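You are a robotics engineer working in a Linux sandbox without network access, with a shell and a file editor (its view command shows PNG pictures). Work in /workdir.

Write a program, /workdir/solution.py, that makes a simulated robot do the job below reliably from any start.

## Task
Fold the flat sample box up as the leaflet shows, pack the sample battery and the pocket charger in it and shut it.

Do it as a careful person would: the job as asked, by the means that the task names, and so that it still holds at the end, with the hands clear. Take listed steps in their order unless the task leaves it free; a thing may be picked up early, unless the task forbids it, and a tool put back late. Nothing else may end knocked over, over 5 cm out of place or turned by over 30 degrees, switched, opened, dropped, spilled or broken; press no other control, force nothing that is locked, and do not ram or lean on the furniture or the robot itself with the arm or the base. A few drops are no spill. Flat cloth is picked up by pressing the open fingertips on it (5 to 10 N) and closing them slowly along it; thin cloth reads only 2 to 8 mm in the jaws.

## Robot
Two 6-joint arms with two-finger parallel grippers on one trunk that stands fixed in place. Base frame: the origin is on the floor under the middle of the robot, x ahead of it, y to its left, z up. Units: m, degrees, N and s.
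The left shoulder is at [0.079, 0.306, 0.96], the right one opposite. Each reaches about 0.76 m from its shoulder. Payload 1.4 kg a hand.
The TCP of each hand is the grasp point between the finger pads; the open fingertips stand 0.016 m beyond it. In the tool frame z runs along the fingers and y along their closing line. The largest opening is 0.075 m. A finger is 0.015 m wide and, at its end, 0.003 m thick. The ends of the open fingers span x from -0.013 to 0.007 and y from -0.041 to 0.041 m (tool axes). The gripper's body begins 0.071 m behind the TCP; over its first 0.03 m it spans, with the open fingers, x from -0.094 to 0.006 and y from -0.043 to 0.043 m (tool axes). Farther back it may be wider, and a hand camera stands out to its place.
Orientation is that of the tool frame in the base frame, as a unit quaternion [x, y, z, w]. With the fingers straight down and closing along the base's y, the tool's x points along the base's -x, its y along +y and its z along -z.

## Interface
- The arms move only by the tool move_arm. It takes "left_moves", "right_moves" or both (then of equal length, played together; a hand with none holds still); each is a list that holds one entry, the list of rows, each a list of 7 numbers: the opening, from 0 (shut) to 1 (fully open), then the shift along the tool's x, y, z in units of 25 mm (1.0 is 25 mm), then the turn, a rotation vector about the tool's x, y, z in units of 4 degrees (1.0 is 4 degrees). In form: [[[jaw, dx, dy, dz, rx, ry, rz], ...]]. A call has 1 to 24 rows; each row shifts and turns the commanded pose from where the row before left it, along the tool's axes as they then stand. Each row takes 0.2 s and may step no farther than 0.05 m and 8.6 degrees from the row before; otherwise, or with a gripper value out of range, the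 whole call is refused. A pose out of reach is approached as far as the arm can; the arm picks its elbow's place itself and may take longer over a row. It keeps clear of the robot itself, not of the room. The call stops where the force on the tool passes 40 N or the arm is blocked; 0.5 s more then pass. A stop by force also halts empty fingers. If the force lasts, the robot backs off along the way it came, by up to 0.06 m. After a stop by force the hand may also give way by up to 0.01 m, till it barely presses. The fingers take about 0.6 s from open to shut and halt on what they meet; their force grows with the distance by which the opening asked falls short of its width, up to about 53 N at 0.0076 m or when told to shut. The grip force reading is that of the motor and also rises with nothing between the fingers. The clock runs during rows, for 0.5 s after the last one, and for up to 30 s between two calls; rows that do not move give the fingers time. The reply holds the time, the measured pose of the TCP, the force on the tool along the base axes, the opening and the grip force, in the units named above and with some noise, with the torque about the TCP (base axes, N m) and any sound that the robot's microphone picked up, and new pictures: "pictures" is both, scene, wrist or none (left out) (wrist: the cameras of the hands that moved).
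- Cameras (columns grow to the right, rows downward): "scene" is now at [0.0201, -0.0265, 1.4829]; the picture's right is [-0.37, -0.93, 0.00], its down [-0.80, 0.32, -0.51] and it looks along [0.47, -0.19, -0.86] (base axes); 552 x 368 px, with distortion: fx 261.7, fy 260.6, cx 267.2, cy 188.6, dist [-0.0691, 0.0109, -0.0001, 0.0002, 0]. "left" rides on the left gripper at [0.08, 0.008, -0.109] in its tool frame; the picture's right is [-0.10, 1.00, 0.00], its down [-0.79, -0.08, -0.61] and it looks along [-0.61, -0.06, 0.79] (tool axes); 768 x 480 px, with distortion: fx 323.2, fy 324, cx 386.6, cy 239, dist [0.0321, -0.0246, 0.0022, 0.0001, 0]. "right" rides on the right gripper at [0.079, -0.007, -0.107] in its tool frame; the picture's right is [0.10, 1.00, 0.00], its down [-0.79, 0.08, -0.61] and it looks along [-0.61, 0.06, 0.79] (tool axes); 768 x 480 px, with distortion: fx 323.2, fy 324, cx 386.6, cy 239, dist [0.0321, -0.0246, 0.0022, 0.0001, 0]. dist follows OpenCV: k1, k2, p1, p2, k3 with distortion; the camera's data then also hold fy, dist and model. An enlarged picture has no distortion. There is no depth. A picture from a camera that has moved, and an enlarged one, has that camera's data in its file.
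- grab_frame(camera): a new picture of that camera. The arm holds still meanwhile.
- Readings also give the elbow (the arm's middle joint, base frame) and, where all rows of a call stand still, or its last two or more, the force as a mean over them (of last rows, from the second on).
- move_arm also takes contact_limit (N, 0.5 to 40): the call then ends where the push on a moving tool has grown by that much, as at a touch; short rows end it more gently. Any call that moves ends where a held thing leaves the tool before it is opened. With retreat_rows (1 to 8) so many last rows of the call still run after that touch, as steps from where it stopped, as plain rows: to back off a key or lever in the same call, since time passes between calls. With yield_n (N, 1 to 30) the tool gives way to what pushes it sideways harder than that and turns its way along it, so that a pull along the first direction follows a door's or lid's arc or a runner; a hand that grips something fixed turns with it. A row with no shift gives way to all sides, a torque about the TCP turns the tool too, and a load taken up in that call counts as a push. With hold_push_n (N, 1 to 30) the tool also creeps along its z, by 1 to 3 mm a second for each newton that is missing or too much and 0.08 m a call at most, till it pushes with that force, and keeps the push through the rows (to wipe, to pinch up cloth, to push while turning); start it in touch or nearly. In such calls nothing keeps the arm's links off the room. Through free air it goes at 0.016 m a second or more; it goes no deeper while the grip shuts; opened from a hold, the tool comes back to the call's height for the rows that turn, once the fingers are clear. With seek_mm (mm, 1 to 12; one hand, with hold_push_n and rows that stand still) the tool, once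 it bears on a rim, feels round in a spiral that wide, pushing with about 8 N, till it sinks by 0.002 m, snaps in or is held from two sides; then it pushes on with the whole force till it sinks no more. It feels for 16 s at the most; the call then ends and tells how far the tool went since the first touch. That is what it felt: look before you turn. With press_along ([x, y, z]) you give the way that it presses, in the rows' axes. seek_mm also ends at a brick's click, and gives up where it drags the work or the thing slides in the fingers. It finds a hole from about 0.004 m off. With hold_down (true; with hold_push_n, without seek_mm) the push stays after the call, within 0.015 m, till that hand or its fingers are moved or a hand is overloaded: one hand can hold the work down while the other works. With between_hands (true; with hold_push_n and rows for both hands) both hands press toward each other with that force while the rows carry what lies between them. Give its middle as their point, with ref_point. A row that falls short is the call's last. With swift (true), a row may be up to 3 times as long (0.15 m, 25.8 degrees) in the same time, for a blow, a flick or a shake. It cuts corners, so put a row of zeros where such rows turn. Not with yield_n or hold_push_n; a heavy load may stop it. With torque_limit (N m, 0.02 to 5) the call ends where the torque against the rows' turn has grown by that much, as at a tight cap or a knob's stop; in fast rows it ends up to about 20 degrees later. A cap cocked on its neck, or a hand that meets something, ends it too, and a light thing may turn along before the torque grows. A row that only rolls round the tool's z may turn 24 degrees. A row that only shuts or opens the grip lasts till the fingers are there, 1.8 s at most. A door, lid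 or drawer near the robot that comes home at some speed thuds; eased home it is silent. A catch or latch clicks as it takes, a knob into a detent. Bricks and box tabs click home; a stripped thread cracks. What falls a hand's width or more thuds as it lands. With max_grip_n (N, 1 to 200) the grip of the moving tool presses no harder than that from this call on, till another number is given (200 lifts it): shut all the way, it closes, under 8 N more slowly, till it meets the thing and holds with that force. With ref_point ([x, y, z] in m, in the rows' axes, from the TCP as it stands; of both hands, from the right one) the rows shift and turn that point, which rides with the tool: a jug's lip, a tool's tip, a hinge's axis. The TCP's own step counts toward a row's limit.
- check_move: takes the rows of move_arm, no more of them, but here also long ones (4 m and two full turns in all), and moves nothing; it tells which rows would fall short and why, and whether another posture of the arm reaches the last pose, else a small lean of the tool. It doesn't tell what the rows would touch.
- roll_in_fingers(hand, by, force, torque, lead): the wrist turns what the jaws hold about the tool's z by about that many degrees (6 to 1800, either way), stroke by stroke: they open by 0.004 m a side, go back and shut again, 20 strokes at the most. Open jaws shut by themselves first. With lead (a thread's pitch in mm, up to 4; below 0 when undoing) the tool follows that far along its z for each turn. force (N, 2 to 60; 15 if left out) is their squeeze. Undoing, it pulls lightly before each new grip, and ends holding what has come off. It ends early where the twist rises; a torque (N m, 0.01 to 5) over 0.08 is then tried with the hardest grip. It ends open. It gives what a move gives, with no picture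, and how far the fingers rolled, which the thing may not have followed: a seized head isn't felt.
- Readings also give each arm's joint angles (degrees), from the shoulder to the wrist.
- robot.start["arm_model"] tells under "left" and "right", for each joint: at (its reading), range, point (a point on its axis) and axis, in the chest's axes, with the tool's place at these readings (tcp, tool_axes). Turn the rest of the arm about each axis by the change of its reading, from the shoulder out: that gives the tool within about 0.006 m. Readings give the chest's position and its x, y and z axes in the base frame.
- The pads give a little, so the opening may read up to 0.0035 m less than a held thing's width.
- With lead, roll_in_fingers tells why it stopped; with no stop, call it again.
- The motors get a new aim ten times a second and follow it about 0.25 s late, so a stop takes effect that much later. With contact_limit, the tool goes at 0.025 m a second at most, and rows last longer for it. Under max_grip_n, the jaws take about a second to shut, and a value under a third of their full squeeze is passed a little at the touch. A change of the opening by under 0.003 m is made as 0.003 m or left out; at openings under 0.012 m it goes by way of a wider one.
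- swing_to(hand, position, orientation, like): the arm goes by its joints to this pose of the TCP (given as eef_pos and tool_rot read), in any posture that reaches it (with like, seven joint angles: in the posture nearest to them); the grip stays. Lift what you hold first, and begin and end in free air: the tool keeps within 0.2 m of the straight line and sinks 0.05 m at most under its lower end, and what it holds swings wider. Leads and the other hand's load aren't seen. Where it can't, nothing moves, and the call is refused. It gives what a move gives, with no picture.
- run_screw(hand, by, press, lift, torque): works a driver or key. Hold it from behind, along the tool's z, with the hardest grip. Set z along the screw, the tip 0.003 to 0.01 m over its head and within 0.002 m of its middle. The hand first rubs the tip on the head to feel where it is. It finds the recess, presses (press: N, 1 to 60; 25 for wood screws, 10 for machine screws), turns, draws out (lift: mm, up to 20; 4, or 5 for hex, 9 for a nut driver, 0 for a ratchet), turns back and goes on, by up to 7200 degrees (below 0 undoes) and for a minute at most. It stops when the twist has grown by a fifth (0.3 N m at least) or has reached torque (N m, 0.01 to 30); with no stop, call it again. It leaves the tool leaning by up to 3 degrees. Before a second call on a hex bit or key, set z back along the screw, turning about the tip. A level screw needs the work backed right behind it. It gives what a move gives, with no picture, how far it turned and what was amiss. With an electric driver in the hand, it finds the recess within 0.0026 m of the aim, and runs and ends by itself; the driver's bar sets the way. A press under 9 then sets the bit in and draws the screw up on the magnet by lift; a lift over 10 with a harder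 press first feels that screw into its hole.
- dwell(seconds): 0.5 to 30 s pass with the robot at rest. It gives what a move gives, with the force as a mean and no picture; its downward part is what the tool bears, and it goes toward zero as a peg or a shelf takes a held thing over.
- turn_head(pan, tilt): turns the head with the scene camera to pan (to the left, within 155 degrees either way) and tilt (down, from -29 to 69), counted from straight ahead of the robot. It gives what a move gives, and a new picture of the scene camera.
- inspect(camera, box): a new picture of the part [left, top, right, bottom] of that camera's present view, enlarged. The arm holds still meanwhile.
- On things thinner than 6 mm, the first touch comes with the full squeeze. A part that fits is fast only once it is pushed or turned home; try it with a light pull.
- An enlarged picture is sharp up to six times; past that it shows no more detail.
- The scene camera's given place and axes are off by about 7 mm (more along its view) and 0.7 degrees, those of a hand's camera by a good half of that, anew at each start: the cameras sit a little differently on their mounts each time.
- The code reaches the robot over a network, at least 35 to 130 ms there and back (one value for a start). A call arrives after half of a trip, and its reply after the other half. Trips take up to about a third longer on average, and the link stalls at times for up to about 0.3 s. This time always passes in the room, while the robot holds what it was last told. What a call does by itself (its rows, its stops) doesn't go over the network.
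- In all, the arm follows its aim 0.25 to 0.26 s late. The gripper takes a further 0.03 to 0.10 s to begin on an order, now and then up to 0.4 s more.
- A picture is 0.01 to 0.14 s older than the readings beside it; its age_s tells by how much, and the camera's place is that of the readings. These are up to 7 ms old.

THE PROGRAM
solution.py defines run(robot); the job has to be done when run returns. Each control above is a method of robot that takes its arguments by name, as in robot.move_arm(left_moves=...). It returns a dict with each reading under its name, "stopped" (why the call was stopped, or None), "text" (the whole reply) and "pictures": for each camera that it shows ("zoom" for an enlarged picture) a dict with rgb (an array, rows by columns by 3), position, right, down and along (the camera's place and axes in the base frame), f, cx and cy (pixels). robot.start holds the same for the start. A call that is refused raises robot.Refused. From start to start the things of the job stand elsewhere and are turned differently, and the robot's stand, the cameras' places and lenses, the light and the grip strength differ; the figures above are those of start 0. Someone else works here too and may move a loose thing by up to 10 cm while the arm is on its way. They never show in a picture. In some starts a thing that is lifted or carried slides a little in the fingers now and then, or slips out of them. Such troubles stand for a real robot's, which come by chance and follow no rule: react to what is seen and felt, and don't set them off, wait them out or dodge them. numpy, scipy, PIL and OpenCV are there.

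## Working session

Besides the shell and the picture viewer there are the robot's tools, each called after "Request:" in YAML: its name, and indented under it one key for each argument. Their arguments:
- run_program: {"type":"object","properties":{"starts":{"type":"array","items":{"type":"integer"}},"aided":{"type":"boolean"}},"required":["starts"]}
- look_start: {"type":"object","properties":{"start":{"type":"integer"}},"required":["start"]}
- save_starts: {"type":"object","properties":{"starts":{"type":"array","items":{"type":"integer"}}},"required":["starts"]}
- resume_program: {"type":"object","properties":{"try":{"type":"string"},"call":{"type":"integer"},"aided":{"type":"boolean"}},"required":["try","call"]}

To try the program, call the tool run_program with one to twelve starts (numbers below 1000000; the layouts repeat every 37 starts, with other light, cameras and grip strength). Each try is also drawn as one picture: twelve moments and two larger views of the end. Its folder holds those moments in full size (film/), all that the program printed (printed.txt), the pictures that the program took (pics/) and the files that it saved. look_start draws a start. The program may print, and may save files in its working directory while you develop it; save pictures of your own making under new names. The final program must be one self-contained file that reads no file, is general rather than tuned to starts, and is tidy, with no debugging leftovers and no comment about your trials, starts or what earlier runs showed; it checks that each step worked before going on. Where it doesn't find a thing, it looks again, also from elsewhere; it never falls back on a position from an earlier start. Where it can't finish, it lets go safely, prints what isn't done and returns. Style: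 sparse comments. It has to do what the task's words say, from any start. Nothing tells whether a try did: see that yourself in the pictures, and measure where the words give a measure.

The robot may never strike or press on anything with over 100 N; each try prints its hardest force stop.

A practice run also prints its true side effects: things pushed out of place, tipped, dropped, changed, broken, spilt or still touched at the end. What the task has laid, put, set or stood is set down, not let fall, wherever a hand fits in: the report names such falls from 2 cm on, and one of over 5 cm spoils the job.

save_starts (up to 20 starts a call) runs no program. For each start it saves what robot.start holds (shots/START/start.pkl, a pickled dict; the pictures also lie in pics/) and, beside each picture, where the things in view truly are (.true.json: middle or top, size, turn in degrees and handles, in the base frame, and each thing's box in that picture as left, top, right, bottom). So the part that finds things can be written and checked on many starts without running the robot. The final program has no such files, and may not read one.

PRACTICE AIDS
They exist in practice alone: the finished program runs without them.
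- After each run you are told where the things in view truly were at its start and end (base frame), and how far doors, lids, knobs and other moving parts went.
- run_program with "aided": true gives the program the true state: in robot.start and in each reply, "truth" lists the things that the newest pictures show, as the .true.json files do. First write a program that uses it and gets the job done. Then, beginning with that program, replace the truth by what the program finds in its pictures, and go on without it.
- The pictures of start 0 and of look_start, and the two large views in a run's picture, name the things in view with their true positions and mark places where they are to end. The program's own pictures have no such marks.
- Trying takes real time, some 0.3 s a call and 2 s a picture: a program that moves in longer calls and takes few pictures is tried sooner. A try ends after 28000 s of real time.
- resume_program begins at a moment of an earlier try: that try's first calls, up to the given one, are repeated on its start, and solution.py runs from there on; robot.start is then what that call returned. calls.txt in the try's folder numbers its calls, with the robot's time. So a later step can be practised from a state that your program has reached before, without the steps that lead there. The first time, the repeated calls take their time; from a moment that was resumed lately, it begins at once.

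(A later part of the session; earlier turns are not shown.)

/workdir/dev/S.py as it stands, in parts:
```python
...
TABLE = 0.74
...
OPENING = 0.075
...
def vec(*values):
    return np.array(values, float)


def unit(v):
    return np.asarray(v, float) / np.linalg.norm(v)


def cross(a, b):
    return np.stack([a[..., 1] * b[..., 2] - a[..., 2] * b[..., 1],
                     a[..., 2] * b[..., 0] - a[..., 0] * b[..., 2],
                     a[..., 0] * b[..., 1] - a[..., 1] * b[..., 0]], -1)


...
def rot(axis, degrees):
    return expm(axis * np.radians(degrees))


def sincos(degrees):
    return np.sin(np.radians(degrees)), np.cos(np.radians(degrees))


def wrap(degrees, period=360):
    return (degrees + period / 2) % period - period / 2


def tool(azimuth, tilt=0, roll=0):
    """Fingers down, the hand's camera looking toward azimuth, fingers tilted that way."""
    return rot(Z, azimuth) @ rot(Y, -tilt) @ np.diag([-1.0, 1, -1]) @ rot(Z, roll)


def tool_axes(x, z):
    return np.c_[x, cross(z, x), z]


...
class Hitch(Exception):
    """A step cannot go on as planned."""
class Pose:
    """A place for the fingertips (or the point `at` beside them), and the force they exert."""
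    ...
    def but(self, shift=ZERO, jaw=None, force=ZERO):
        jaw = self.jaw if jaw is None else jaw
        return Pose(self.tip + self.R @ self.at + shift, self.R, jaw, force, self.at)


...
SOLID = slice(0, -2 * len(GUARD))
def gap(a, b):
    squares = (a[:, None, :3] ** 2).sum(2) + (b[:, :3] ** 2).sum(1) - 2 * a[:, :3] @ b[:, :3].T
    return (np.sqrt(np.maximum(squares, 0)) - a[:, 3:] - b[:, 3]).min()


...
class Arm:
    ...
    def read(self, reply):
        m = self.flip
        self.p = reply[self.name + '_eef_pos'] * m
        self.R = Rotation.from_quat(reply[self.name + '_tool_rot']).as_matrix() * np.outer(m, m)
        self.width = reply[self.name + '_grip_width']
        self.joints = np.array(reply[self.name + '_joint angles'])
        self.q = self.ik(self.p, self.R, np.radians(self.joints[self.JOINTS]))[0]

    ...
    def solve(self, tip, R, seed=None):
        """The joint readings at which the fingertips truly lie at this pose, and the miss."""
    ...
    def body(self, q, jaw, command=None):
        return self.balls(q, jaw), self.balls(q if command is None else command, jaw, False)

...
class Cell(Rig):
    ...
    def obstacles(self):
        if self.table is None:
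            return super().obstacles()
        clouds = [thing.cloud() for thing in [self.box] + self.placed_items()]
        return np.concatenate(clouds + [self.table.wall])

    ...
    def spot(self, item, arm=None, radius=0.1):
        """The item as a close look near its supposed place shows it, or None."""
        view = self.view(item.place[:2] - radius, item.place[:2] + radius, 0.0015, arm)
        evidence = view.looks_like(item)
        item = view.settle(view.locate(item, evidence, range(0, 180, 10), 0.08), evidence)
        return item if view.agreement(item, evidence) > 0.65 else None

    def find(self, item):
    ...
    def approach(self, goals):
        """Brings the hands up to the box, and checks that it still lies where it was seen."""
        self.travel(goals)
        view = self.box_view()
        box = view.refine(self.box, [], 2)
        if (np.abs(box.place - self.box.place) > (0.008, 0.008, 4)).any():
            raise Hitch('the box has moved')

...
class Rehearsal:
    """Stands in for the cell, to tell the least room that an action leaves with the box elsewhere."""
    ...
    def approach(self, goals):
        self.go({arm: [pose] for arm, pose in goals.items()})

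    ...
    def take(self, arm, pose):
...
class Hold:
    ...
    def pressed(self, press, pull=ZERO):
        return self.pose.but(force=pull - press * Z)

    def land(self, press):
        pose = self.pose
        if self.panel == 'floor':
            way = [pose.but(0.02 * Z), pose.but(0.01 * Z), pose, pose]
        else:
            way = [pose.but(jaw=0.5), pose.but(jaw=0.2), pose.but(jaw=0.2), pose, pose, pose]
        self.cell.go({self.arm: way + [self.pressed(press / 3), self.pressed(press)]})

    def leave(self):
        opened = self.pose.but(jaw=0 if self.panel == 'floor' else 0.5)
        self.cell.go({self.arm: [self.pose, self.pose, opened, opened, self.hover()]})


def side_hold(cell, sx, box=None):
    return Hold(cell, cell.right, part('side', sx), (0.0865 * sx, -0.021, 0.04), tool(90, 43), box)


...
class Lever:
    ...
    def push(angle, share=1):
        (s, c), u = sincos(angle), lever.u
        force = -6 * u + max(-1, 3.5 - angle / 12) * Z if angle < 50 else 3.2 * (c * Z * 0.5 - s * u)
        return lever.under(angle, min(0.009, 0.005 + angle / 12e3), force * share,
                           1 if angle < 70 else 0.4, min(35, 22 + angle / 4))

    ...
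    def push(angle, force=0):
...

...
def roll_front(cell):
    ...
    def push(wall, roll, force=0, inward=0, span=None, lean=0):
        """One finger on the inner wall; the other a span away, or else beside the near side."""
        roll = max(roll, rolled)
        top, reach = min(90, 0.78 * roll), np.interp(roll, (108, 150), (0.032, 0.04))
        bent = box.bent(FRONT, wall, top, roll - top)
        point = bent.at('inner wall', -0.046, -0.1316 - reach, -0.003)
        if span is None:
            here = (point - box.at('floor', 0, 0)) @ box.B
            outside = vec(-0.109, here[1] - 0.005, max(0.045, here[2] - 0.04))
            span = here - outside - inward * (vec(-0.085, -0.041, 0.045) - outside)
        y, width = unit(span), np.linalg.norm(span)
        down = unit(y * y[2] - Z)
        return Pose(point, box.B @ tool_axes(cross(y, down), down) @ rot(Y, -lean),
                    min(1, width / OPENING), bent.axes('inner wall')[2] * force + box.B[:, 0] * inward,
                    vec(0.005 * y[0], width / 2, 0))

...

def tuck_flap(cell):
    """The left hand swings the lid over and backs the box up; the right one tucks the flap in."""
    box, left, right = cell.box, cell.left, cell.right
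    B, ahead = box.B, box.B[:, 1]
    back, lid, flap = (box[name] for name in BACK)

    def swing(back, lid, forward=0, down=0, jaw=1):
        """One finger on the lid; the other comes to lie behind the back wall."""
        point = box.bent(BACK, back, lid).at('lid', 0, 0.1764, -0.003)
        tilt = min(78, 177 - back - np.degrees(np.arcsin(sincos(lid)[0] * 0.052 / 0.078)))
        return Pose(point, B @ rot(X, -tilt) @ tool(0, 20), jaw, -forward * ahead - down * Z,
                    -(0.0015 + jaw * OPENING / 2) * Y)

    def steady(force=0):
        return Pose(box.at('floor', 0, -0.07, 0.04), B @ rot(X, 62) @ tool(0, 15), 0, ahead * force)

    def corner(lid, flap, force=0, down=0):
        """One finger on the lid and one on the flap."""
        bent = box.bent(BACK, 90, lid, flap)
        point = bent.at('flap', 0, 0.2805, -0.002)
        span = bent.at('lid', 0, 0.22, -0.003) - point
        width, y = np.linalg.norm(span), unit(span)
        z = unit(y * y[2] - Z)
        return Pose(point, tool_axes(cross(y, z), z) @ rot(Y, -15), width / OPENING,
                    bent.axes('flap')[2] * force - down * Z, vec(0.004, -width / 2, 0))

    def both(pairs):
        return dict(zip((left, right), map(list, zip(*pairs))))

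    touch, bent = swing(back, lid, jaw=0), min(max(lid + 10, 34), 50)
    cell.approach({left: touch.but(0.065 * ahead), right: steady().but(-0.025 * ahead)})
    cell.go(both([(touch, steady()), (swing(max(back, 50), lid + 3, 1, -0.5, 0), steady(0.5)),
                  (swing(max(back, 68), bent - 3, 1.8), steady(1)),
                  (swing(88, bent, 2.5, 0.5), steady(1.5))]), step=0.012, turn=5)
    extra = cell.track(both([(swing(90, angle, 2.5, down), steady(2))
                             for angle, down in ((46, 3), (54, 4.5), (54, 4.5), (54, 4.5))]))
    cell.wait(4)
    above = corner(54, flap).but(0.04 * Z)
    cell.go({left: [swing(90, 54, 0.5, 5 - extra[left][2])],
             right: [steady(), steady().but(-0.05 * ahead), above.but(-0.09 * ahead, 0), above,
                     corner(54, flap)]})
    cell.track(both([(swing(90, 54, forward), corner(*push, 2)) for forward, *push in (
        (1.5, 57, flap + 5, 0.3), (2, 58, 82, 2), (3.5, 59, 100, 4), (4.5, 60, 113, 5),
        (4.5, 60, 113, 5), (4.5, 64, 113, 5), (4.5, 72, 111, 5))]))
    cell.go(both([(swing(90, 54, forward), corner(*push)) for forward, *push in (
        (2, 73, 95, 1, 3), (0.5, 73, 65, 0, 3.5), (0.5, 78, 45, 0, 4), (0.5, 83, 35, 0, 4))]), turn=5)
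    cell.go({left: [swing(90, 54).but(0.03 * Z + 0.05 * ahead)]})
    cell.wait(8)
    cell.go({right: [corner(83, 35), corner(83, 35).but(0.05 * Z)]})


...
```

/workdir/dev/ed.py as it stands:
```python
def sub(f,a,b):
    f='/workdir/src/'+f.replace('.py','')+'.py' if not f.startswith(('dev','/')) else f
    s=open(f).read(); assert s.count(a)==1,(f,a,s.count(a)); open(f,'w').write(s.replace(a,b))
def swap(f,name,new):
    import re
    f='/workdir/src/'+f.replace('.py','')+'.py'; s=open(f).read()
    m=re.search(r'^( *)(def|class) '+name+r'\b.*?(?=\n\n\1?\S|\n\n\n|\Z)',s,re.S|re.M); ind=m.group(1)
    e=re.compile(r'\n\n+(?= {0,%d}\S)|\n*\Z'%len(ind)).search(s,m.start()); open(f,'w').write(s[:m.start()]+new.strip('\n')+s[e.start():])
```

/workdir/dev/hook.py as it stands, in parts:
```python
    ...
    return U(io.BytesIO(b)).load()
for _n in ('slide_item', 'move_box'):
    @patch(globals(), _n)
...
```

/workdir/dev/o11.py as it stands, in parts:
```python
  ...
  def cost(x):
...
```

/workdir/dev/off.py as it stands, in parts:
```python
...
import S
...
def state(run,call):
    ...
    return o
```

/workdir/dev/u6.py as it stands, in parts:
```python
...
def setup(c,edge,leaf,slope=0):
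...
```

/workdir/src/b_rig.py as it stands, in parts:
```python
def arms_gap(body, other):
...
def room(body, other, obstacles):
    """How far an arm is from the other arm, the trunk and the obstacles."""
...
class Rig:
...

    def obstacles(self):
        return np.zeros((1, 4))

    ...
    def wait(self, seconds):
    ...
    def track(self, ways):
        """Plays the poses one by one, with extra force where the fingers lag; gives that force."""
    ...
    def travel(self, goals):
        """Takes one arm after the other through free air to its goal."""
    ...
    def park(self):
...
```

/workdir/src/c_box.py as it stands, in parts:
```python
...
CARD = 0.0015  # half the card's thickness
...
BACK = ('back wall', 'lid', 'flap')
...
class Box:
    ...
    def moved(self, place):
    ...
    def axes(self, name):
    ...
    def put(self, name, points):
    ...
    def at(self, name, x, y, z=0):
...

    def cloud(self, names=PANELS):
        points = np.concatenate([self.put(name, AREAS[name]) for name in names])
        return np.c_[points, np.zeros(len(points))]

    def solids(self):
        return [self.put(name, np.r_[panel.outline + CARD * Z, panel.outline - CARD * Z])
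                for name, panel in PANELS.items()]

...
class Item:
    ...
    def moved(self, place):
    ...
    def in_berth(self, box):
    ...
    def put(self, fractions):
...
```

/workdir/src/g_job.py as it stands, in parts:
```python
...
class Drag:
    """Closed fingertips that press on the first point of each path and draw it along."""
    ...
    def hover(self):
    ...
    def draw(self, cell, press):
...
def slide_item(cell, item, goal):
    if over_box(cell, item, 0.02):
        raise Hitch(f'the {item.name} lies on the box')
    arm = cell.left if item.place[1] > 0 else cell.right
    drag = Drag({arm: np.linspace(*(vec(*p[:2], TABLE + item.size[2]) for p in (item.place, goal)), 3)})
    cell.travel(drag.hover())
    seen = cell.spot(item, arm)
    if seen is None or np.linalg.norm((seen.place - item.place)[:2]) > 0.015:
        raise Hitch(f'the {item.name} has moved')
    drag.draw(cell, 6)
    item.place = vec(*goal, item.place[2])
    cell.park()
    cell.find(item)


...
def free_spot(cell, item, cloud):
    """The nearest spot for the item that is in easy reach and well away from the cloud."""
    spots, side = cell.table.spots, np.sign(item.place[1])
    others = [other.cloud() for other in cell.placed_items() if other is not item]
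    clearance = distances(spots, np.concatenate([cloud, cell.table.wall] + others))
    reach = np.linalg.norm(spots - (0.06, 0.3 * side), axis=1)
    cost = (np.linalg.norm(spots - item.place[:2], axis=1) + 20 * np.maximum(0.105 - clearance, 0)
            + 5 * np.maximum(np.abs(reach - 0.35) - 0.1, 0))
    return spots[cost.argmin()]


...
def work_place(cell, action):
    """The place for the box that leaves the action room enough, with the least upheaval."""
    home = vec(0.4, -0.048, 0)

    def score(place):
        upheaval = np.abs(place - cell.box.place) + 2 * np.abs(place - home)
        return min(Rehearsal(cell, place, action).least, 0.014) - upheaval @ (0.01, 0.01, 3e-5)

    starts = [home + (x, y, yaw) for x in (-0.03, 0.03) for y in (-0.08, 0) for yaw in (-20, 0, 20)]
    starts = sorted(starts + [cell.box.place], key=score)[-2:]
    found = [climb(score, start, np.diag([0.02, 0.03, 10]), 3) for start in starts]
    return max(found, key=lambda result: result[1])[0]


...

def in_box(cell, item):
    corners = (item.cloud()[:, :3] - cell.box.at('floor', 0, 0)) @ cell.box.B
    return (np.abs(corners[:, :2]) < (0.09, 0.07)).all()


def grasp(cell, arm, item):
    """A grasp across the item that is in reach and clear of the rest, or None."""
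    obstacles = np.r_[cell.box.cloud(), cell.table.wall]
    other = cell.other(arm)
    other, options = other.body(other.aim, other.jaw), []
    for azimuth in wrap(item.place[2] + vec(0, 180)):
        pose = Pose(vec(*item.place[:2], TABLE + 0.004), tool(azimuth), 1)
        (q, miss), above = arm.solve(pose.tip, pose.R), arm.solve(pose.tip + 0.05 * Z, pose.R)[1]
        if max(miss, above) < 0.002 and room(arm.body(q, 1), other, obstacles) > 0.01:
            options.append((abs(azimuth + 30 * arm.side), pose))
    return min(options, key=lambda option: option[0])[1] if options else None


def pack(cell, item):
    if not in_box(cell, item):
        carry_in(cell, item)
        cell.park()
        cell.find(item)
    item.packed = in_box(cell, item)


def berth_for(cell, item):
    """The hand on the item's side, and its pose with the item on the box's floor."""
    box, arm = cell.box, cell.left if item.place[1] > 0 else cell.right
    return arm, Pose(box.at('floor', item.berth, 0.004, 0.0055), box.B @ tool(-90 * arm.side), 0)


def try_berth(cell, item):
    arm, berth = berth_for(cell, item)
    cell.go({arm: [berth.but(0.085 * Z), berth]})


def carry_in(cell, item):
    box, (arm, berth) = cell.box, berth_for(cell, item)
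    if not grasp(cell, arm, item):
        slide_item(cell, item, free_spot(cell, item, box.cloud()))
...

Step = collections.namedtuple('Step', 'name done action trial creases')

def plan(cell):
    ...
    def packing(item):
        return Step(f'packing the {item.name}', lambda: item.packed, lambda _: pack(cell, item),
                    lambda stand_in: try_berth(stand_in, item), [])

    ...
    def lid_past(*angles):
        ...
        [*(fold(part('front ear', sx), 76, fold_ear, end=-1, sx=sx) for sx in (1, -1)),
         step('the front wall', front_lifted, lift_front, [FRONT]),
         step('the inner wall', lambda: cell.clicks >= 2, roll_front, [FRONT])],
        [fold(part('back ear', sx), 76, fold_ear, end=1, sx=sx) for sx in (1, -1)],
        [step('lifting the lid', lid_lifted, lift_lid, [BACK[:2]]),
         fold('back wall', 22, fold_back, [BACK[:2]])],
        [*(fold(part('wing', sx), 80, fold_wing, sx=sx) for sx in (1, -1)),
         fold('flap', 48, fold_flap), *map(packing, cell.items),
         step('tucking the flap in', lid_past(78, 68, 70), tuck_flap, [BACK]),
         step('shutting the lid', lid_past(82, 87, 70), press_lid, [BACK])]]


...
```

```bash
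cd /workdir && cat > dev/rh.py <<'E'
from off import *
def detail(cell,place,act,thr=0.008):
    class R(Rehearsal):
        def go(s,ways,**k):
            s.n=getattr(s,'n',0)+1
            for i,poses in enumerate(itertools.zip_longest(*ways.values())):
                k0=len(s.rooms); txt=''
                for arm,pose in zip(ways,poses):
                    if pose:
                        k0=len(s.rooms); s.take(arm,pose); r=np.array(s.rooms[k0:])
                        low=(s.bodies[arm][0][SOLID,2]-s.bodies[arm][0][SOLID,3]).min()-TABLE
                        if r.min()<thr or low<0.01: txt+=f" {'L' if arm is s.left else 'R'}(slack,trunk,wall,edge){(r*1e3).round()} low{low*1e3:.0f} q{np.degrees(s.joints[arm]).round()}"
                if len(s.bodies)==2:
                    g=arms_gap(*s.bodies.values())+0.004; s.rooms.append(g)
                    if g<thr: txt+=f' arms {g*1e3:.0f} (true {gap(*[b[0] for b in s.bodies.values()])*1e3:.0f})'
                if txt: print(' go',s.n,'#',i,txt)
    return R(cell,vec(*place),act).least
E
cat > dev/w3.py <<'E'
from rh import *
cell=state('055_start2',414)
print(detail(cell,(.38,-.048,0),tuck_flap))
E
python3 dev/w3.py
```

```text
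 go 2 # 0  L(slack,trunk,wall,edge)[ 35. -23. 211.] low27 q[  1.  53. 141. -74.  25.  61.]
 go 2 # 1  L(slack,trunk,wall,edge)[ 33. -21. 215.] low67 q[ 10.  44. 144. -74.  32.  68.]
 go 2 # 2  L(slack,trunk,wall,edge)[ 14. -19. 199.] low23 q[ 15.  52. 141. -82.  37.  72.]
 go 2 # 3  L(slack,trunk,wall,edge)[ 81.  -1. 201.] low31 q[ 23.  39. 139. -56.  49.  61.]
 go 4 # 4  arms 5 (true 5)
 go 5 # 0  arms -7 (true 7)
 go 5 # 1  arms -5 (true 12)
 go 5 # 2  arms -3 (true 17)
 go 5 # 3  arms 1 (true 20)
 go 5 # 4  arms 1 (true 20)
 go 5 # 5  arms -2 (true 22)
 go 5 # 6  arms 0 (true 28)
-0.023015273185193634
```

```bash
cd /workdir && cat > dev/w2.py <<'E'
from ed import *
swap('f_folds','tuck_flap','''
def tuck_flap(cell):
    """The left hand swings the lid over and backs the box up; the right one tucks the flap in."""
    box, left, right = cell.box, cell.left, cell.right
    B, ahead = box.B, box.B[:, 1]
    back, lid, flap = (box[name] for name in BACK)

    def swing(back, lid, forward=0, down=0, jaw=1):
        """One finger on the lid; the other comes to lie behind the back wall."""
        point = box.bent(BACK, back, lid).at('lid', 0, 0.1744, -0.003)
        tilt = min(TL, 178 - back - np.degrees(np.arcsin(sincos(lid)[0] * 0.05 / 0.078)))
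        return Pose(point, B @ rot(X, -tilt) @ tool(0, LN), jaw, -forward * ahead - down * Z,
                    -(0.0015 + jaw * OPENING / 2) * Y)

    def backstop(force=0):
        return Pose(box.at('floor', 0, 0.069, 0.036), B @ rot(X, -TL) @ tool(0, LN), 1,
                    -force * ahead, vec(0, 0.039, 0))

    def steady(force=0):
        return Pose(box.at('floor', 0, -0.07, 0.04), B @ rot(X, 62) @ tool(0, 15), 0, ahead * force)

    def corner(lid, flap, force=0, down=0):
        """One finger on the lid and one on the flap."""
        bent = box.bent(BACK, 90, lid, flap)
        point = bent.at('flap', 0, 0.2805, -0.002)
        span = bent.at('lid', 0, 0.222, -0.003) - point
        width, y = np.linalg.norm(span), unit(span)
        z = unit(y * y[2] - Z)
        return Pose(point, tool_axes(cross(y, z), z) @ rot(Y, -15), width / OPENING,
                    bent.axes('flap')[2] * force - down * Z, vec(0.004, -width / 2, 0))

    def both(pairs):
        return dict(zip((left, right), map(list, zip(*pairs))))

    touch, bent = swing(back, lid, jaw=0), min(max(lid + 10, 34), 50)
    cell.approach({left: touch.but(0.065 * ahead), right: steady().but(-0.025 * ahead)})
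    cell.go(both([(touch, steady()), (swing(max(back, 50), lid + 3, 1, -0.5, 0), steady(0.5)),
                  (swing(max(back, 68), bent - 3, 1.8), steady(1)),
                  (swing(88, bent, 2.5, 0.5), steady(1.5))]), step=0.012, turn=5)
    extra = cell.track(both([(swing(90, angle, 2.5, down), steady(2))
                             for angle, down in ((46, 3), (54, 4.5), (54, 4.5), (54, 4.5))]))
    cell.wait(4)
    above = corner(54, flap).but(0.04 * Z)
    cell.go({left: [swing(90, 54, 0.5, 5 - extra[left][2])],
             right: [steady(), steady().but(-0.05 * ahead), above.but(-0.09 * ahead, 0), above,
                     corner(54, flap)]})
    cell.go(both([(swing(90, 54, 0.5), corner(57, flap, 0, 2)), (backstop(), corner(57, flap, 0, 2))]))
    cell.track(both([(backstop(0.5 + 0.8 * force), corner(lid, angle, force, 2))
                     for lid, angle, force in ((58, 82, 2), (59, 100, 4), (60, 113, 5), (60, 113, 5),
                                               (65, 113, 5), (72, 111, 5))]))
    cell.go(both([(backstop(0.5 + push[2]), corner(*push)) for push in (
        (73, 95, 1, 3), (73, 65, 0, 3.5), (78, 45, 0, 4), (83, 35, 0, 4))]), turn=5)
    cell.go({left: [backstop(), backstop().but(0.03 * Z + 0.05 * ahead)]})
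    cell.wait(8)
    cell.go({right: [corner(83, 35), corner(83, 35).but(0.05 * Z)]})
''')
E
python3 dev/w2.py; ./build; cat > dev/w3.py <<'E'
from rh import *
cell=state('055_start2',414)
for TL in (70,76):
  for LN in (-10,0,10,20):
    S.TL,S.LN=TL,LN; print(TL,LN)
    for y in (-.10,-.05,0):
        print('  ',y,[round(Rehearsal(cell,vec(x,y,0),tuck_flap).least*1e3) for x in np.arange(.33,.52,.02)])
S.TL,S.LN=76,10
print(detail(cell,(.4,-.048,0),tuck_flap,0.012))
E
python3 dev/w3.py
```

```text
70 -10
   -0.1 [-6, 0, 0, 0, -1, -1, -1, -1, -2, -9]
   -0.05 [-5, -1, -1, -1, -1, -1, -2, -7, -13, -20]
   0 [-4, -1, -1, -2, -4, -10, -15, -21, -27, -76]
70 0
   -0.1 [-6, 0, 0, 0, 0, -1, -1, -1, -1, -6]
   -0.05 [-5, 0, 0, 0, -1, -1, -1, -1, -1, -6]
   0 [-4, 0, -1, -1, -1, -1, -1, -2, -2, -76]
70 10
   -0.1 [-18, -1, 0, 0, 0, 0, -1, -1, -1, -6]
   -0.05 [-12, 0, 0, 0, 0, 0, -1, -1, -1, -6]
   0 [-4, 0, 0, 0, 0, 0, -1, -1, -1, -76]
70 20
   -0.1 [-51, -45, -28, -8, 0, 0, 0, 0, 0, -6]
   -0.05 [-46, -36, -22, -4, 0, 0, 0, 0, 0, -6]
   0 [-32, -29, -16, 0, 0, 0, 0, 0, 0, -76]
76 -10
   -0.1 [-6, 0, 0, 0, -1, -1, -1, -2, -7, -14]
   -0.05 [-5, -1, -1, -1, -2, -6, -11, -16, -21, -27]
   0 [-4, -3, -7, -12, -17, -21, -26, -31, -36, -76]
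76 0
   -0.1 [-6, 0, 0, 0, 0, -1, -1, -1, -1, -6]
   -0.05 [-5, 0, 0, 0, -1, -1, -1, -1, -1, -6]
   0 [-4, 0, -1, -1, -1, -1, -1, -5, -8, -76]
76 10
   -0.1 [-36, -16, 0, 0, 0, 0, -1, -1, -1, -6]
   -0.05 [-36, -16, 0, 0, 0, 0, -1, -1, -1, -6]
   0 [-29, -11, 0, 0, 0, 0, -1, -1, -1, -76]
76 20
   -0.1 [-67, -51, -31, -12, 0, 0, 0, 0, 0, -6]
   -0.05 [-66, -52, -32, -12, 0, 0, 0, 0, 0, -6]
   0 [-67, -52, -32, -12, 0, 0, 0, 0, 0, -76]
 go 4 # 4  arms 9 (true 9)
 go 5 # 0  arms -0 (true 10)
-8.71475640009077e-05
```

```bash
cd /workdir && cat > dev/w2.py <<'E'
from ed import *
sub('f_folds',"cell.go(both([(swing(90, 54, 0.5), corner(57, flap, 0, 2)), (backstop(), corner(57, flap, 0, 2))]))","cell.go(both([(backstop(0.5), corner(56, flap, 0, 2))]))")
f='/workdir/src/f_folds.py'; s=open(f).read().replace('TL','75').replace('LN','5'); open(f,'w').write(s)
E
python3 dev/w2.py; ./build;  cat > dev/w3.py <<'E'
from rh import *
cell=state('055_start2',414)
for y in (-.10,-.05,0):
        print('  ',y,[round(Rehearsal(cell,vec(x,y,0),tuck_flap).least*1e3) for x in np.arange(.33,.52,.02)])
print(detail(cell,(.4,-.048,0),tuck_flap,0.012))
E
python3 dev/w3.py; grep -n "min(75\|-75" src/f_folds.py; ./build "RESUME=('055_start2',414); Dev.trace=('tuck_flap','press_lid'); Dev.shots=1; Dev.stop=lambda step: Dev.n>520"
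```

```text
   -0.1 [-13, 6, 9, 9, 9, 9, 9, 9, 9, -6]
   -0.05 [-12, 7, 9, 9, 9, 9, 9, 9, 9, -6]
   0 [-4, 9, 9, 9, 9, 9, 9, 9, 1, -76]
 go 4 # 4  arms 9 (true 9)
0.00920760795762807
359:        tilt = min(75, 178 - back - np.degrees(np.arcsin(sincos(lid)[0] * 0.05 / 0.078)))
364:        return Pose(box.at('floor', 0, 0.069, 0.036), B @ rot(X, -75) @ tool(0, 5), 1,
```

Request:
resume_program:
  try: "055_start2"
  call: 414
  aided: true

```text
start 2: the program ran to its end; ended at 1170 s after 84 calls; force stops 0; side effects: none; picture: runs/057_start2/film.png
truly, at the start (base frame, m): flat sample box middle [0.42, 0.002, 0.741], turned -169.0 degrees; sample battery middle [0.42, 0.459, 0.748], turned -46.0 degrees; flat sample box inside top [0.42, 0.001, 0.743], turned -169.0 degrees; pocket charger middle [0.31, -0.4, 0.749], turned -129.0 degrees; flat sample box right lid wing middle [0.356, -0.204, 0.741], turned to 0.0 degrees (shut 90.0, open 0.0); flat sample box right back ear middle [0.325, -0.111, 0.741], turned to 0.0 degrees (shut 90.0, open 0.0); flat sample box lid middle [0.456, -0.18, 0.741], turned to -0.0 degrees (shut 90.0, open 0.0); flat sample box back wall middle [0.439, -0.092, 0.741], turned to -0.0 degrees (shut 90.0, open 0.0); flat sample box lid flap middle [0.473, -0.264, 0.741], turned to -0.0 degrees (shut 90.0, open 0.0); flat sample box right side middle [0.306, -0.02, 0.741], turned to -0.0 degrees (shut 90.0, open 0.0); flat sample box left lid wing middle [0.558, -0.163, 0.741], turned to 0.0 degrees (shut 90.0, open 0.0); flat sample box left back ear middle [0.551, -0.066, 0.741], turned to 0.0 degrees (shut 90.0, open 0.0); flat sample box right front ear middle [0.288, 0.071, 0.741], turned to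 -0.0 degrees (shut 90.0, open 0.0); flat sample box left side middle [0.533, 0.025, 0.741], turned to -0.0 degrees (shut 90.0, open 0.0); flat sample box front wall middle [0.401, 0.096, 0.741], turned to -0.0 degrees (shut 90.0, open 0.0); flat sample box wall top middle [0.395, 0.128, 0.741], turned to -0.0 degrees (shut 90.0, open 0.0)
truly, at the end (base frame, m): flat sample box middle [0.357, 0.049, 0.741], turned 179.0 degrees; sample battery middle [0.32, 0.042, 0.751], turned -180.0 degrees; pocket charger middle [0.397, 0.049, 0.752], turned -1.0 degrees; flat sample box wall top middle [0.358, 0.112, 0.8], turned to 82.9 degrees (shut 90.0, open 0.0); flat sample box front wall middle [0.358, 0.115, 0.771], turned to 89.6 degrees (shut 90.0, open 0.0); flat sample box inner wall middle [0.358, 0.109, 0.772], turned to 97.3 degrees (shut 90.0, open 0.0)
truly, parts that move: flat sample box right lid wing turns from 90 (shut) to 0 (open) degrees: 0 at the start, 0 to 90 on the way, 89.5 at the end; flat sample box right back ear turns from 90 (shut) to 0 (open) degrees: 0 at the start, 0 to 90.1 on the way, 89.7 at the end; flat sample box lid turns from 90 (shut) to 0 (open) degrees: -0 at the start, -0 to 92 on the way, 92 at the end; flat sample box back wall turns from 90 (shut) to 0 (open) degrees: -0 at the start, -0 to 90.4 on the way, 87.8 at the end; flat sample box lid flap turns from 90 (shut) to 0 (open) degrees: -0 at the start, -0 to 118.4 on the way, 86.8 at the end; flat sample box right side turns from 90 (shut) to 0 (open) degrees: -0 at the start, -0 to 89.3 on the way, 89.3 at the end; flat sample box left lid wing turns from 90 (shut) to 0 (open) degrees: 0 at the start, 0 to 89.6 on the way, 89.3 at the end; flat sample box left back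 ear turns from 90 (shut) to 0 (open) degrees: 0 at the start, 0 to 90 on the way, 89.4 at the end
[]
END box 0.357 -0.049 1 err(13,-3,0.3) S+~90 S-~90 FE+~90 FE-~90 fr=90 top=83 in=97 BE+~80 BE-~93 bk~87 lid~93 flap~75 W+~90 W-~92 498 calls
```

```bash
cd /workdir && cat > dev/tl <<'E'
#!/bin/bash
W=260 dev/tr $1 L | sed -E 's/ (S\+|S-|FE\+|FE-|fr|top|in)[=~][0-9]+//g; s/ BE.[=~](89|90|91)//g; s/ W.[=~](89|90|91)//g; s/w75\.[0-9]//'
E
chmod +x dev/tl; dev/tl 057
```

```text
[414 0s] ===== tucking the flap in
420 #1 L[9 157 51]d[0 1 -2]F[1 -1 0]w0.0 R[15 -73 42]d[0 -2 2]F[0 2 -1]w0.0 | -1 BE+=83 bk=23 lid=19 flap=62
422 #2 L[10 115 90]d[0 1 -3]F[-1 0 0]w0.0 R[13 -72 41]d[-2 -1 1]F[0 2 -1]w0.0 | -1 BE+=86 bk=52 lid=23 flap=62
424 #3 L[11 81 109]d[0 -1 5]F[0 -2 -1]w74.8 R[13 -71 41]d[-2 0 1]F[0 1 -1]w0.0 | -1 BE+=88 bk=67 lid=33 flap=62
426 #4 L[10 42 102]d[-1 -1 1]F[-1 -1 -2]w74.8 R[13 -71 41]d[-2 0 1]F[0 2 -1]w0.0 | -1 bk=88 lid=34
428 #1 L[11 31 93]d[-1 -1 -2]F[0 -1 -3]w74.8 R[14 -70 41]d[0 0 1]F[-1 2 0]w0.0 | -1 bk=90 lid=46 flap=62
430 #1 L[11 27 86]d[-1 -1 -4]F[0 0 -4]w74.8 R[14 -71 41]d[0 0 1]F[-1 2 0]w0.0 | -1 bk=90 lid=56 flap=62
432 #1 L[11 25 86]d[-2 -1 -4]F[0 0 -3]w74.8 R[14 -72 40]d[-1 0 0]F[-1 2 -1]w0.0 | -1 bk=90 lid=56 flap=62
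434 #1 L[11 26 87]d[-1 -1 -3]F[1 0 -2]w74.8 R[14 -72 40]d[-1 0 0]F[-1 2 -1]w0.0 | -1 bk=90 lid=56 flap=62
437 #1 L[11 26 86]d[-1 0 -3]F[0 0 -2]w74.8 R[13 -73 39]d[-1 -1 -1]F[-1 0 0]w0.0 | -1 bk=90 lid=56 flap=62
439 #2 L[11 26 86]d[-1 0 -3]F[0 1 -2]w74.8 R[13 -122 37]d[-3 0 -3]F[0 -1 1]w0.0 | -1 bk=90 lid=56 flap=62
441 #3 L[11 26 86]d[-1 0 -3]F[0 0 -2]w74.8 R[14 -158 163]d[-2 -1 -1]F[-1 0 1]w0.0 | -1 bk=90 lid=56 flap=62
443 #4 L[11 26 86]d[-1 0 -3]F[0 0 -2]w74.8 R[12 -66 163]d[-2 1 -1]F[0 0 0]w55.1 | -1 bk=90 lid=56 flap=62
445 #5 L[11 26 86]d[-1 0 -3]F[0 0 -2]w74.8 R[13 -66 126]d[-1 2 2]F[1 0 -1]w55.1 | -1 bk=90 lid=56 flap=62
447 #1 L[13 68 36]d[2 0 0]F[0 0 0]w74.8 R[13 -66 116]d[-2 2 -3]F[0 0 0]w55.1 | -1 bk=90 lid=56 flap=62
449 #1 L[12 66 37]d[1 -2 1]F[0 0 0]w74.8 R[11 -63 93]d[-3 -2 -6]F[0 1 0]w48.1 | -1 bk=90 lid=64 flap=77
451 #1 L[12 68 37]d[0 -2 1]F[0 -2 0]w74.8 R[11 -49 90]d[-3 3 -1]F[1 3 -1]w42.3 | -1 bk=89 lid=64 flap=104
453 #1 L[10 71 37]d[1 -2 1]F[0 -2 0]w74.8 R[14 -34 95]d[5 9 8]F[0 2 -1]w37.4 | 1 bk=83 lid=60 flap=118
455 #1 L[10 70 37]d[0 -2 1]F[-1 -2 -1]w74.8 R[13 -37 91]d[4 6 4]F[-1 1 -2]w37.7 | 1 bk=84 lid=62 flap=116
457 #1 L[12 69 35]d[-2 -1 -1]F[0 -2 0]w74.8 R[10 -48 75]d[-2 -1 -2]F[-1 2 -2]w37.4 | 1 bk=86 lid=70 flap=110
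459 #1 L[12 69 35]d[-1 -1 -1]F[0 -2 0]w74.8 R[10 -50 61]d[-2 0 -2]F[-1 1 -1]w37.4 | 1 bk=86 lid=76 flap=109
461 #1 L[14 69 36]d[0 -2 0]F[0 -1 1]w74.8 R[10 -57 59]d[-2 1 -3]F[-1 -2 -1]w43.5 | 1 bk=86 lid=77 flap=98
463 #2 L[14 72 36]d[0 0 0]F[0 -1 0]w74.8 R[8 -71 66]d[-4 1 -5]F[-1 -2 0]w52.8 | 1 bk=87 lid=77 flap=96
465 #3 L[14 72 36]d[0 0 0]F[0 -1 0]w74.8 R[8 -78 64]d[-4 2 -3]F[0 -1 -2]w55.7 | 1 bk=88 lid=81 flap=95
467 #4 L[14 72 36]d[0 0 0]F[0 -1 0]w74.8 R[9 -81 57]d[-3 1 -3]F[0 -1 -2]w55.7 | 1 bk=88 lid=85 flap=93
469 #1 L[13 72 36]d[0 0 0]F[0 0 0]w74.8 | 1 bk=88 lid=85 flap=93
471 #2 L[13 124 64]d[-1 2 -2]F[0 -1 0]w74.8 | 1 bk=88 lid=86 flap=93
474 #1 R[8 -80 57]d[-4 2 -2]F[0 -1 1]w55.7 | 1 bk=88 lid=86 flap=92
476 #2 R[9 -83 105]d[-3 0 -5]F[0 -1 3]w55.7 | 1 bk=87 lid=86 flap=92
[479 1142s] see 1 BE+~80 BE-~93 bk~87 lid~86 flap=92 W-~92 2s
[479 1142s] ===== shutting the lid
483 #1 R[11 -52 73]d[-2 2 1]F[0 0 -1]w22.0 | 1 bk=87 lid=86 flap=92
485 #2 R[11 -53 63]d[-2 1 4]F[1 0 -2]w22.0 | 1 bk=88 lid=91 flap=89
487 #3 R[11 -53 62]d[-2 0 2]F[0 0 -7]w22.0 | 1 bk=88 lid=92 flap=88
489 #4 R[10 -53 61]d[-3 0 1]F[0 0 -13]w22.0 | 1 bk=88 lid=92 flap=88
491 #5 R[10 -53 61]d[-3 0 1]F[0 0 -13]w22.0 | 1 bk=88 lid=92 flap=88
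494 #1 R[11 -53 62]d[-2 1 3]F[0 0 -2]w22.0 | 1 bk=88 lid=92 flap=87
496 #2 R[8 -53 104]d[-5 0 -6]F[0 -1 3]w22.0 | 1 bk=88 lid=92 flap=87
[498 1170s] see 1 BE+~80 BE-~93 bk~87 lid~93 flap~75 W-~92 2s
```

View /workdir/runs/057_start2/film.png

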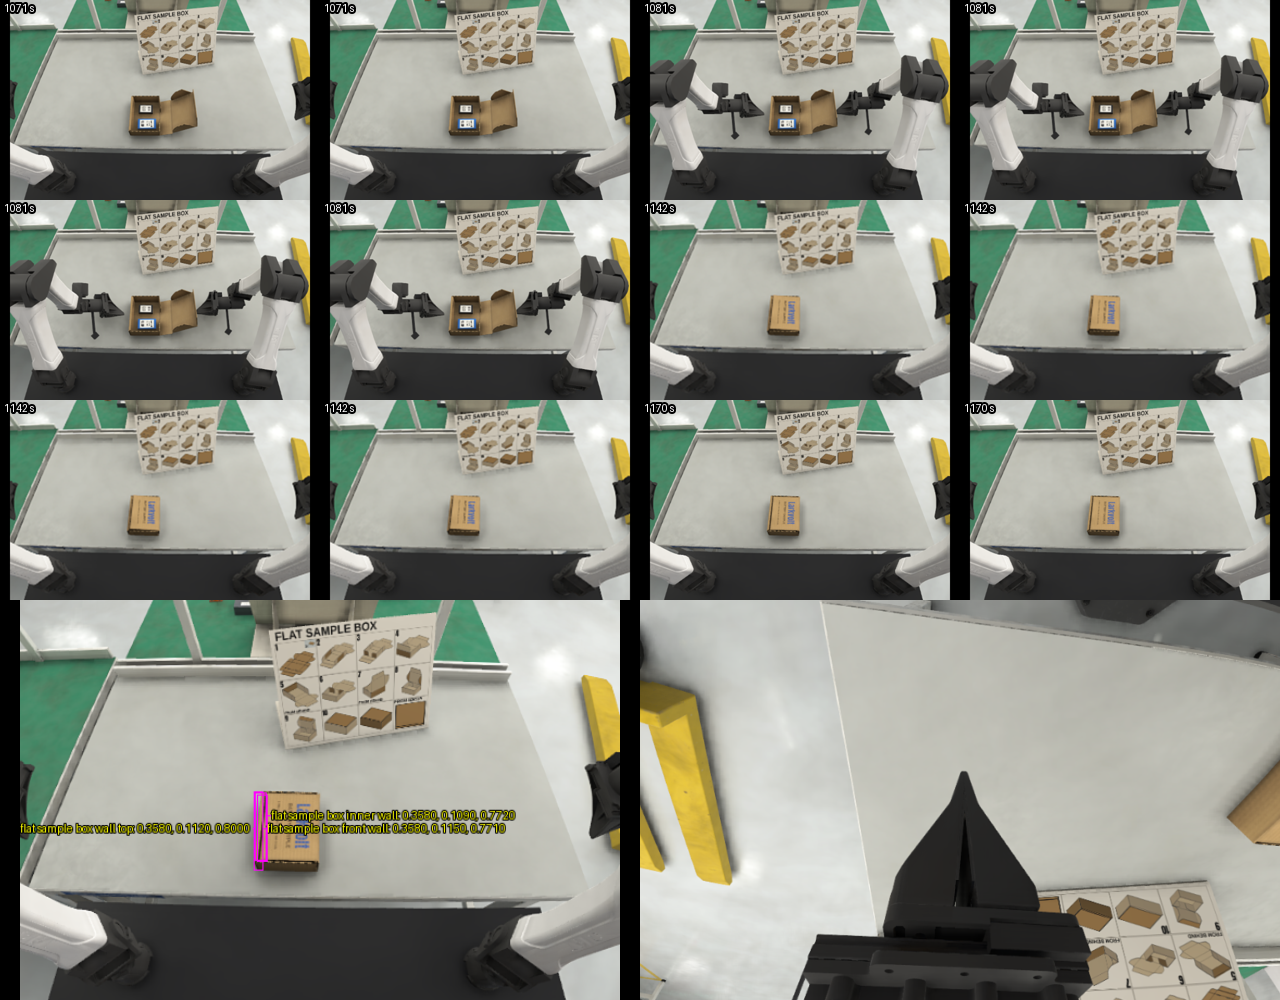

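```bash
cd /workdir
cat > dev/w2.py <<'E'
from ed import *
sub('f_folds',"((46, 3), (54, 4.5), (54, 4.5), (54, 4.5))","((46, 2.5), (54, 3.5), (54, 3.5), (54, 3.5))")
sub('f_folds',"0.5, 5 - extra[left][2])","0.5, 3.8 - extra[left][2])")
sub('f_folds',"corner(56, flap, 0, 2))]))","corner(55, flap, 0, 1.2))]))")
sub('f_folds',"""corner(lid, angle, force, 2))
                     for lid, angle, force in ((58, 82, 2), (59, 100, 4), (60, 113, 5), (60, 113, 5),
                                               (65, 113, 5), (72, 111, 5))]))""","""corner(lid, angle, force, 1))
                     for lid, angle, force in ((56, 82, 1.8), (58, 100, 3.2), (59, 112, 3.8), (60, 113, 3.8),
                                               (65, 113, 3.8), (72, 111, 3.8))]))""")
sub('g_job',"lid_past(78, 68, 70)","lid_past(78, 68, 62)")
sub('g_job',"lid_past(82, 87, 70)","lid_past(82, 87, 62)")
sub('c_box','''    def cloud(self, names''','''    def local(self, points):
        return (points - self.at('floor', 0, 0)) @ self.B

    def cloud(self, names''')
sub('f_folds',"here = (point - box.at('floor', 0, 0)) @ box.B","here = box.local(point)")
sub('c_box','''    def solids(self):
        return [self.put(itertools''','''    def top(self):
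        return self.put([(0, 0, 1)])[0]

    def solids(self):
        return [self.put(itertools''')
s=open('/workdir/src/g_job.py').read()
a=s.index('def in_box('); b=s.index("Step = collections")
s=s[:a]+'''def in_box(cell, item):
    return (np.abs(cell.box.local(item.top())[:2]) < (0.08, 0.06)).all()


def seated(cell, item):
    """Whether the item lies in the box, clear of where the wings and the flap will go."""
    corners = cell.box.local(item.cloud()[:, :3])[:, :2]
    return (np.abs(corners - (0, 0.006)) < (0.078, 0.06)).all()


def hand_for(cell, item):
    return cell.left if item.place[1] > 0 else cell.right


def grasp(cell, item):
    """A grasp across the item that is in reach and clear of the rest, or None."""
    arm, inside, options = hand_for(cell, item), in_box(cell, item), []
    other, obstacles = cell.other(arm), cell.obstacles(but=item)
    jaw = (item.size[1] + 0.012) / OPENING if inside else 1
    for azimuth in wrap(item.place[2] + vec(0, 180)):
        pose = Pose(vec(*item.place[:2], TABLE + 0.004 + 2 * CARD * inside), tool(azimuth), jaw)
        (q, miss), above = arm.solve(pose.tip, pose.R), arm.solve(pose.tip + 0.06 * Z, pose.R)[1]
        space = room(arm.body(q, jaw), other.body(other.aim, other.jaw), obstacles)
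        if max(miss, above) < 0.002 and space > (0.003 if inside else 0.01):
            options.append((abs(azimuth + 30 * arm.side), pose))
    return min(options, key=lambda option: option[0])[1] if options else None


def carry_way(cell, item):
    """From near the item, low round the open lid and over a wall, down to the item's berth."""
    box, side = cell.box, hand_for(cell, item).side
    x, y, _ = box.local(item.top())
    if in_box(cell, item):
        spots = []
    elif y < -abs(x):
        spots = [(x, min(y, -0.135)), (item.berth, -0.135)]
    else:
        spots = [(np.copysign(max(abs(x), 0.15), x), y), (np.copysign(0.15, x), 0.004)]
    points = [(*spot, 0.035) for spot in spots] + [(*spot, 0.078) for spot in spots[1:]]
    points += [(item.berth, 0.004, z) for z in (0.078, 0.016, 0.0055)]
    R = tool(wrap(box.place[2] + 90 + 45 * side, 180) - 45 * side)
    return [Pose(box.at('floor', *point), R, 0) for point in points]


def try_carry(rehearsal, item):
    way = carry_way(rehearsal, item)
    rehearsal.go({hand_for(rehearsal, item): way})
    rehearsal.rooms += [pose.tip[0] - rehearsal.table.edge - 0.035 for pose in way[1:]]


def carry_in(cell, item):
    arm, pose, way = hand_for(cell, item), grasp(cell, item), carry_way(cell, item)
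    above = (0.07 if in_box(cell, item) else 0.035) * Z
    cell.travel({arm: pose.but(above + 0.015 * Z)})
    seen = cell.spot(item, arm, 0.16)
    if seen is None or not (pose := grasp(cell, seen)) or hand_for(cell, seen) is not arm:
        raise Hitch(f'the {item.name} has moved')
    if np.linalg.norm((seen.place - item.place)[:2]) > 0.02:
        item.place = seen.place
        return carry_in(cell, item)

    def check_grip():
        if abs(arm.width - item.size[1] + 0.001) > 0.006:
            raise Hitch(f'the {item.name} is not in the hand')

    cell.go({arm: [pose.but(above), pose.but(0.02 * Z), pose, pose]})
    cell.go({arm: [pose.but(jaw=0)] * 7}, max_grip_n=25)
    check_grip()
    item.place = None
    cell.go({arm: [pose.but(above, 0)]})
    cell.travel({arm: way[0]})
    cell.go({arm: way[:-1]}, step=0.03)
    check_grip()
    cell.go({arm: [way[-1]] + [way[-1].but(force=-2 * Z)] * 2})
    opened = way[-1].but(jaw=(item.size[1] + 0.008) / OPENING)
    cell.go({arm: [opened] * 3 + [opened.but(0.08 * Z)]}, max_grip_n=200)
    item.place = item.in_berth(cell.box).place


def nudge(cell, item):
    """Draws an item that has come to lie against a wall of the box to its berth."""
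    hold = side_hold(cell, 1 if cell.box.local(item.top())[0] < 0 else -1)
    drag = Drag({cell.left: np.linspace(item.top(), item.in_berth(cell.box).top(), 3) + 2 * CARD * Z})
    cell.approach({cell.right: hold.hover(), **drag.hover()})
    hold.land(3)
    drag.draw(cell, 6)
    hold.leave()


def pack(cell, item):
    if grasp(cell, item):
        carry_in(cell, item)
    elif not in_box(cell, item):
        return slide_item(cell, item, free_spot(cell, item, cell.box.cloud()))
    elif not seated(cell, item):
        nudge(cell, item)
    cell.park()
    for thing in [item] + [other for other in cell.items if other.packed]:
        thing.packed = False
        cell.find(thing)
        thing.packed = seated(cell, thing)


'''+s[b:]
open('/workdir/src/g_job.py','w').write(s)
sub('g_job',"lambda stand_in: try_berth(stand_in, item), [])","functools.partial(try_carry, item=item), [])")
sub('g_job',"""    arm = cell.left if item.place[1] > 0 else cell.right
    drag = Drag({arm: np.linspace(*(vec(*p[:2], TABLE + item.size[2]) for p in (item.place, goal)), 3)})""","""    arm = hand_for(cell, item)
    drag = Drag({arm: np.linspace(item.top(), vec(*goal, item.top()[2]), 3)})""")
sub('g_job',"    return spots[cost.argmin()]","""    best = spots[cost.argsort()[:240:4]]
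    return next((spot for spot in best if grasp(cell, item.moved(vec(*spot, item.place[2])))), best[0])""")
sub('g_job',"for yaw in (-20, 0, 20)]","for yaw in (-65, -20, 0, 20)]")
sub('g_job',"for other in cell.placed_items() if other is not item]","for other in cell.placed_items(but=item)]")
swap('e_cell','placed_items','''
    def placed_items(self, but=None):
        return [item.in_berth(self.box) if item.packed else item for item in self.items
                if item.place is not None and not (but and but.name == item.name)]
''')
sub('e_cell',"def obstacles(self):","def obstacles(self, but=None):")
sub('e_cell',"[self.box] + self.placed_items()]","[self.box] + self.placed_items(but)]")
sub('dev/hook.py',"('slide_item', 'move_box')","('slide_item', 'move_box', 'nudge', 'carry_in')")
E
python3 dev/w2.py; ./build; cat dev/u6.py; cat > dev/w3.py <<'E'
from rh import *
import u6
cell=state('055_start2',379); print(cell.table.edge,[i.place for i in cell.items])
def hold(c): h=side_hold(c,-1); c.go({c.right:[h.hover(),h.pressed(1)]})
u6.setup(cell,0.2,0.9)
for y in (-.12,-.05,0.02):
  for yaw in (-80,-60,-30,0,30,50):
        print('  ',y,yaw,[round(Rehearsal(cell,vec(x,y,yaw),hold).least*1e3) for x in np.arange(.29,.56,.03)])
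E
python3 dev/w3.py
```

```text
from dry2 import *
Hold.make_room=real_room
def setup(c,edge,leaf,slope=0):
    c.table.edge=edge; c.table.wall=np.array([(leaf+slope*y+0.45*h,y,TABLE+h,0.01) for y in np.arange(-0.25,0.2,0.016) for h in np.arange(0,.28,.025)])
if __name__=='__main__':
  c=nominal()
  for edge,leaf in eval(sys.argv[1]):
    setup(c,edge,leaf); place=vec(0.45,0,10); print('edge',edge,'leaflet',leaf); out=[]
    for k,(n,f,_) in enumerate(STEPS):
        c.box=Box(place,shape(k)); m=Rehearsal(c,place,f).least; t=time.time()
        if m<0.004:
            p=work_place(c,f); m2=Rehearsal(c,p,f).least
            if m2>m+0.003: place=p; out.append(f'{n}: {m*1e3:.0f}>{m2*1e3:.0f} ({p[0]:.3f},{p[1]:.3f},{p[2]:.0f}) {time.time()-t:.0f}s'); continue
        out.append(f'{n}: {m*1e3:.0f}')
    print('   '+'; '.join(out),flush=True)Traceback (most recent call last):
  File "/workdir/dev/w3.py", line 2, in <module>
    import u6
  File "/workdir/dev/u6.py", line 1, in <module>
    from dry2 import *
  File "/workdir/dev/dry2.py", line 48, in <module>
    ('lid',lift_lid,0),('back',fold_back,0),('W far',lambda c:fold_wing(c,1),22),('W near',lambda c:fold_wing(c,-1),7),('flap',fold_flap,7),('shut',shut,7)]
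                                                                                                                                                    ^^^^
NameError: name 'shut' is not defined
```

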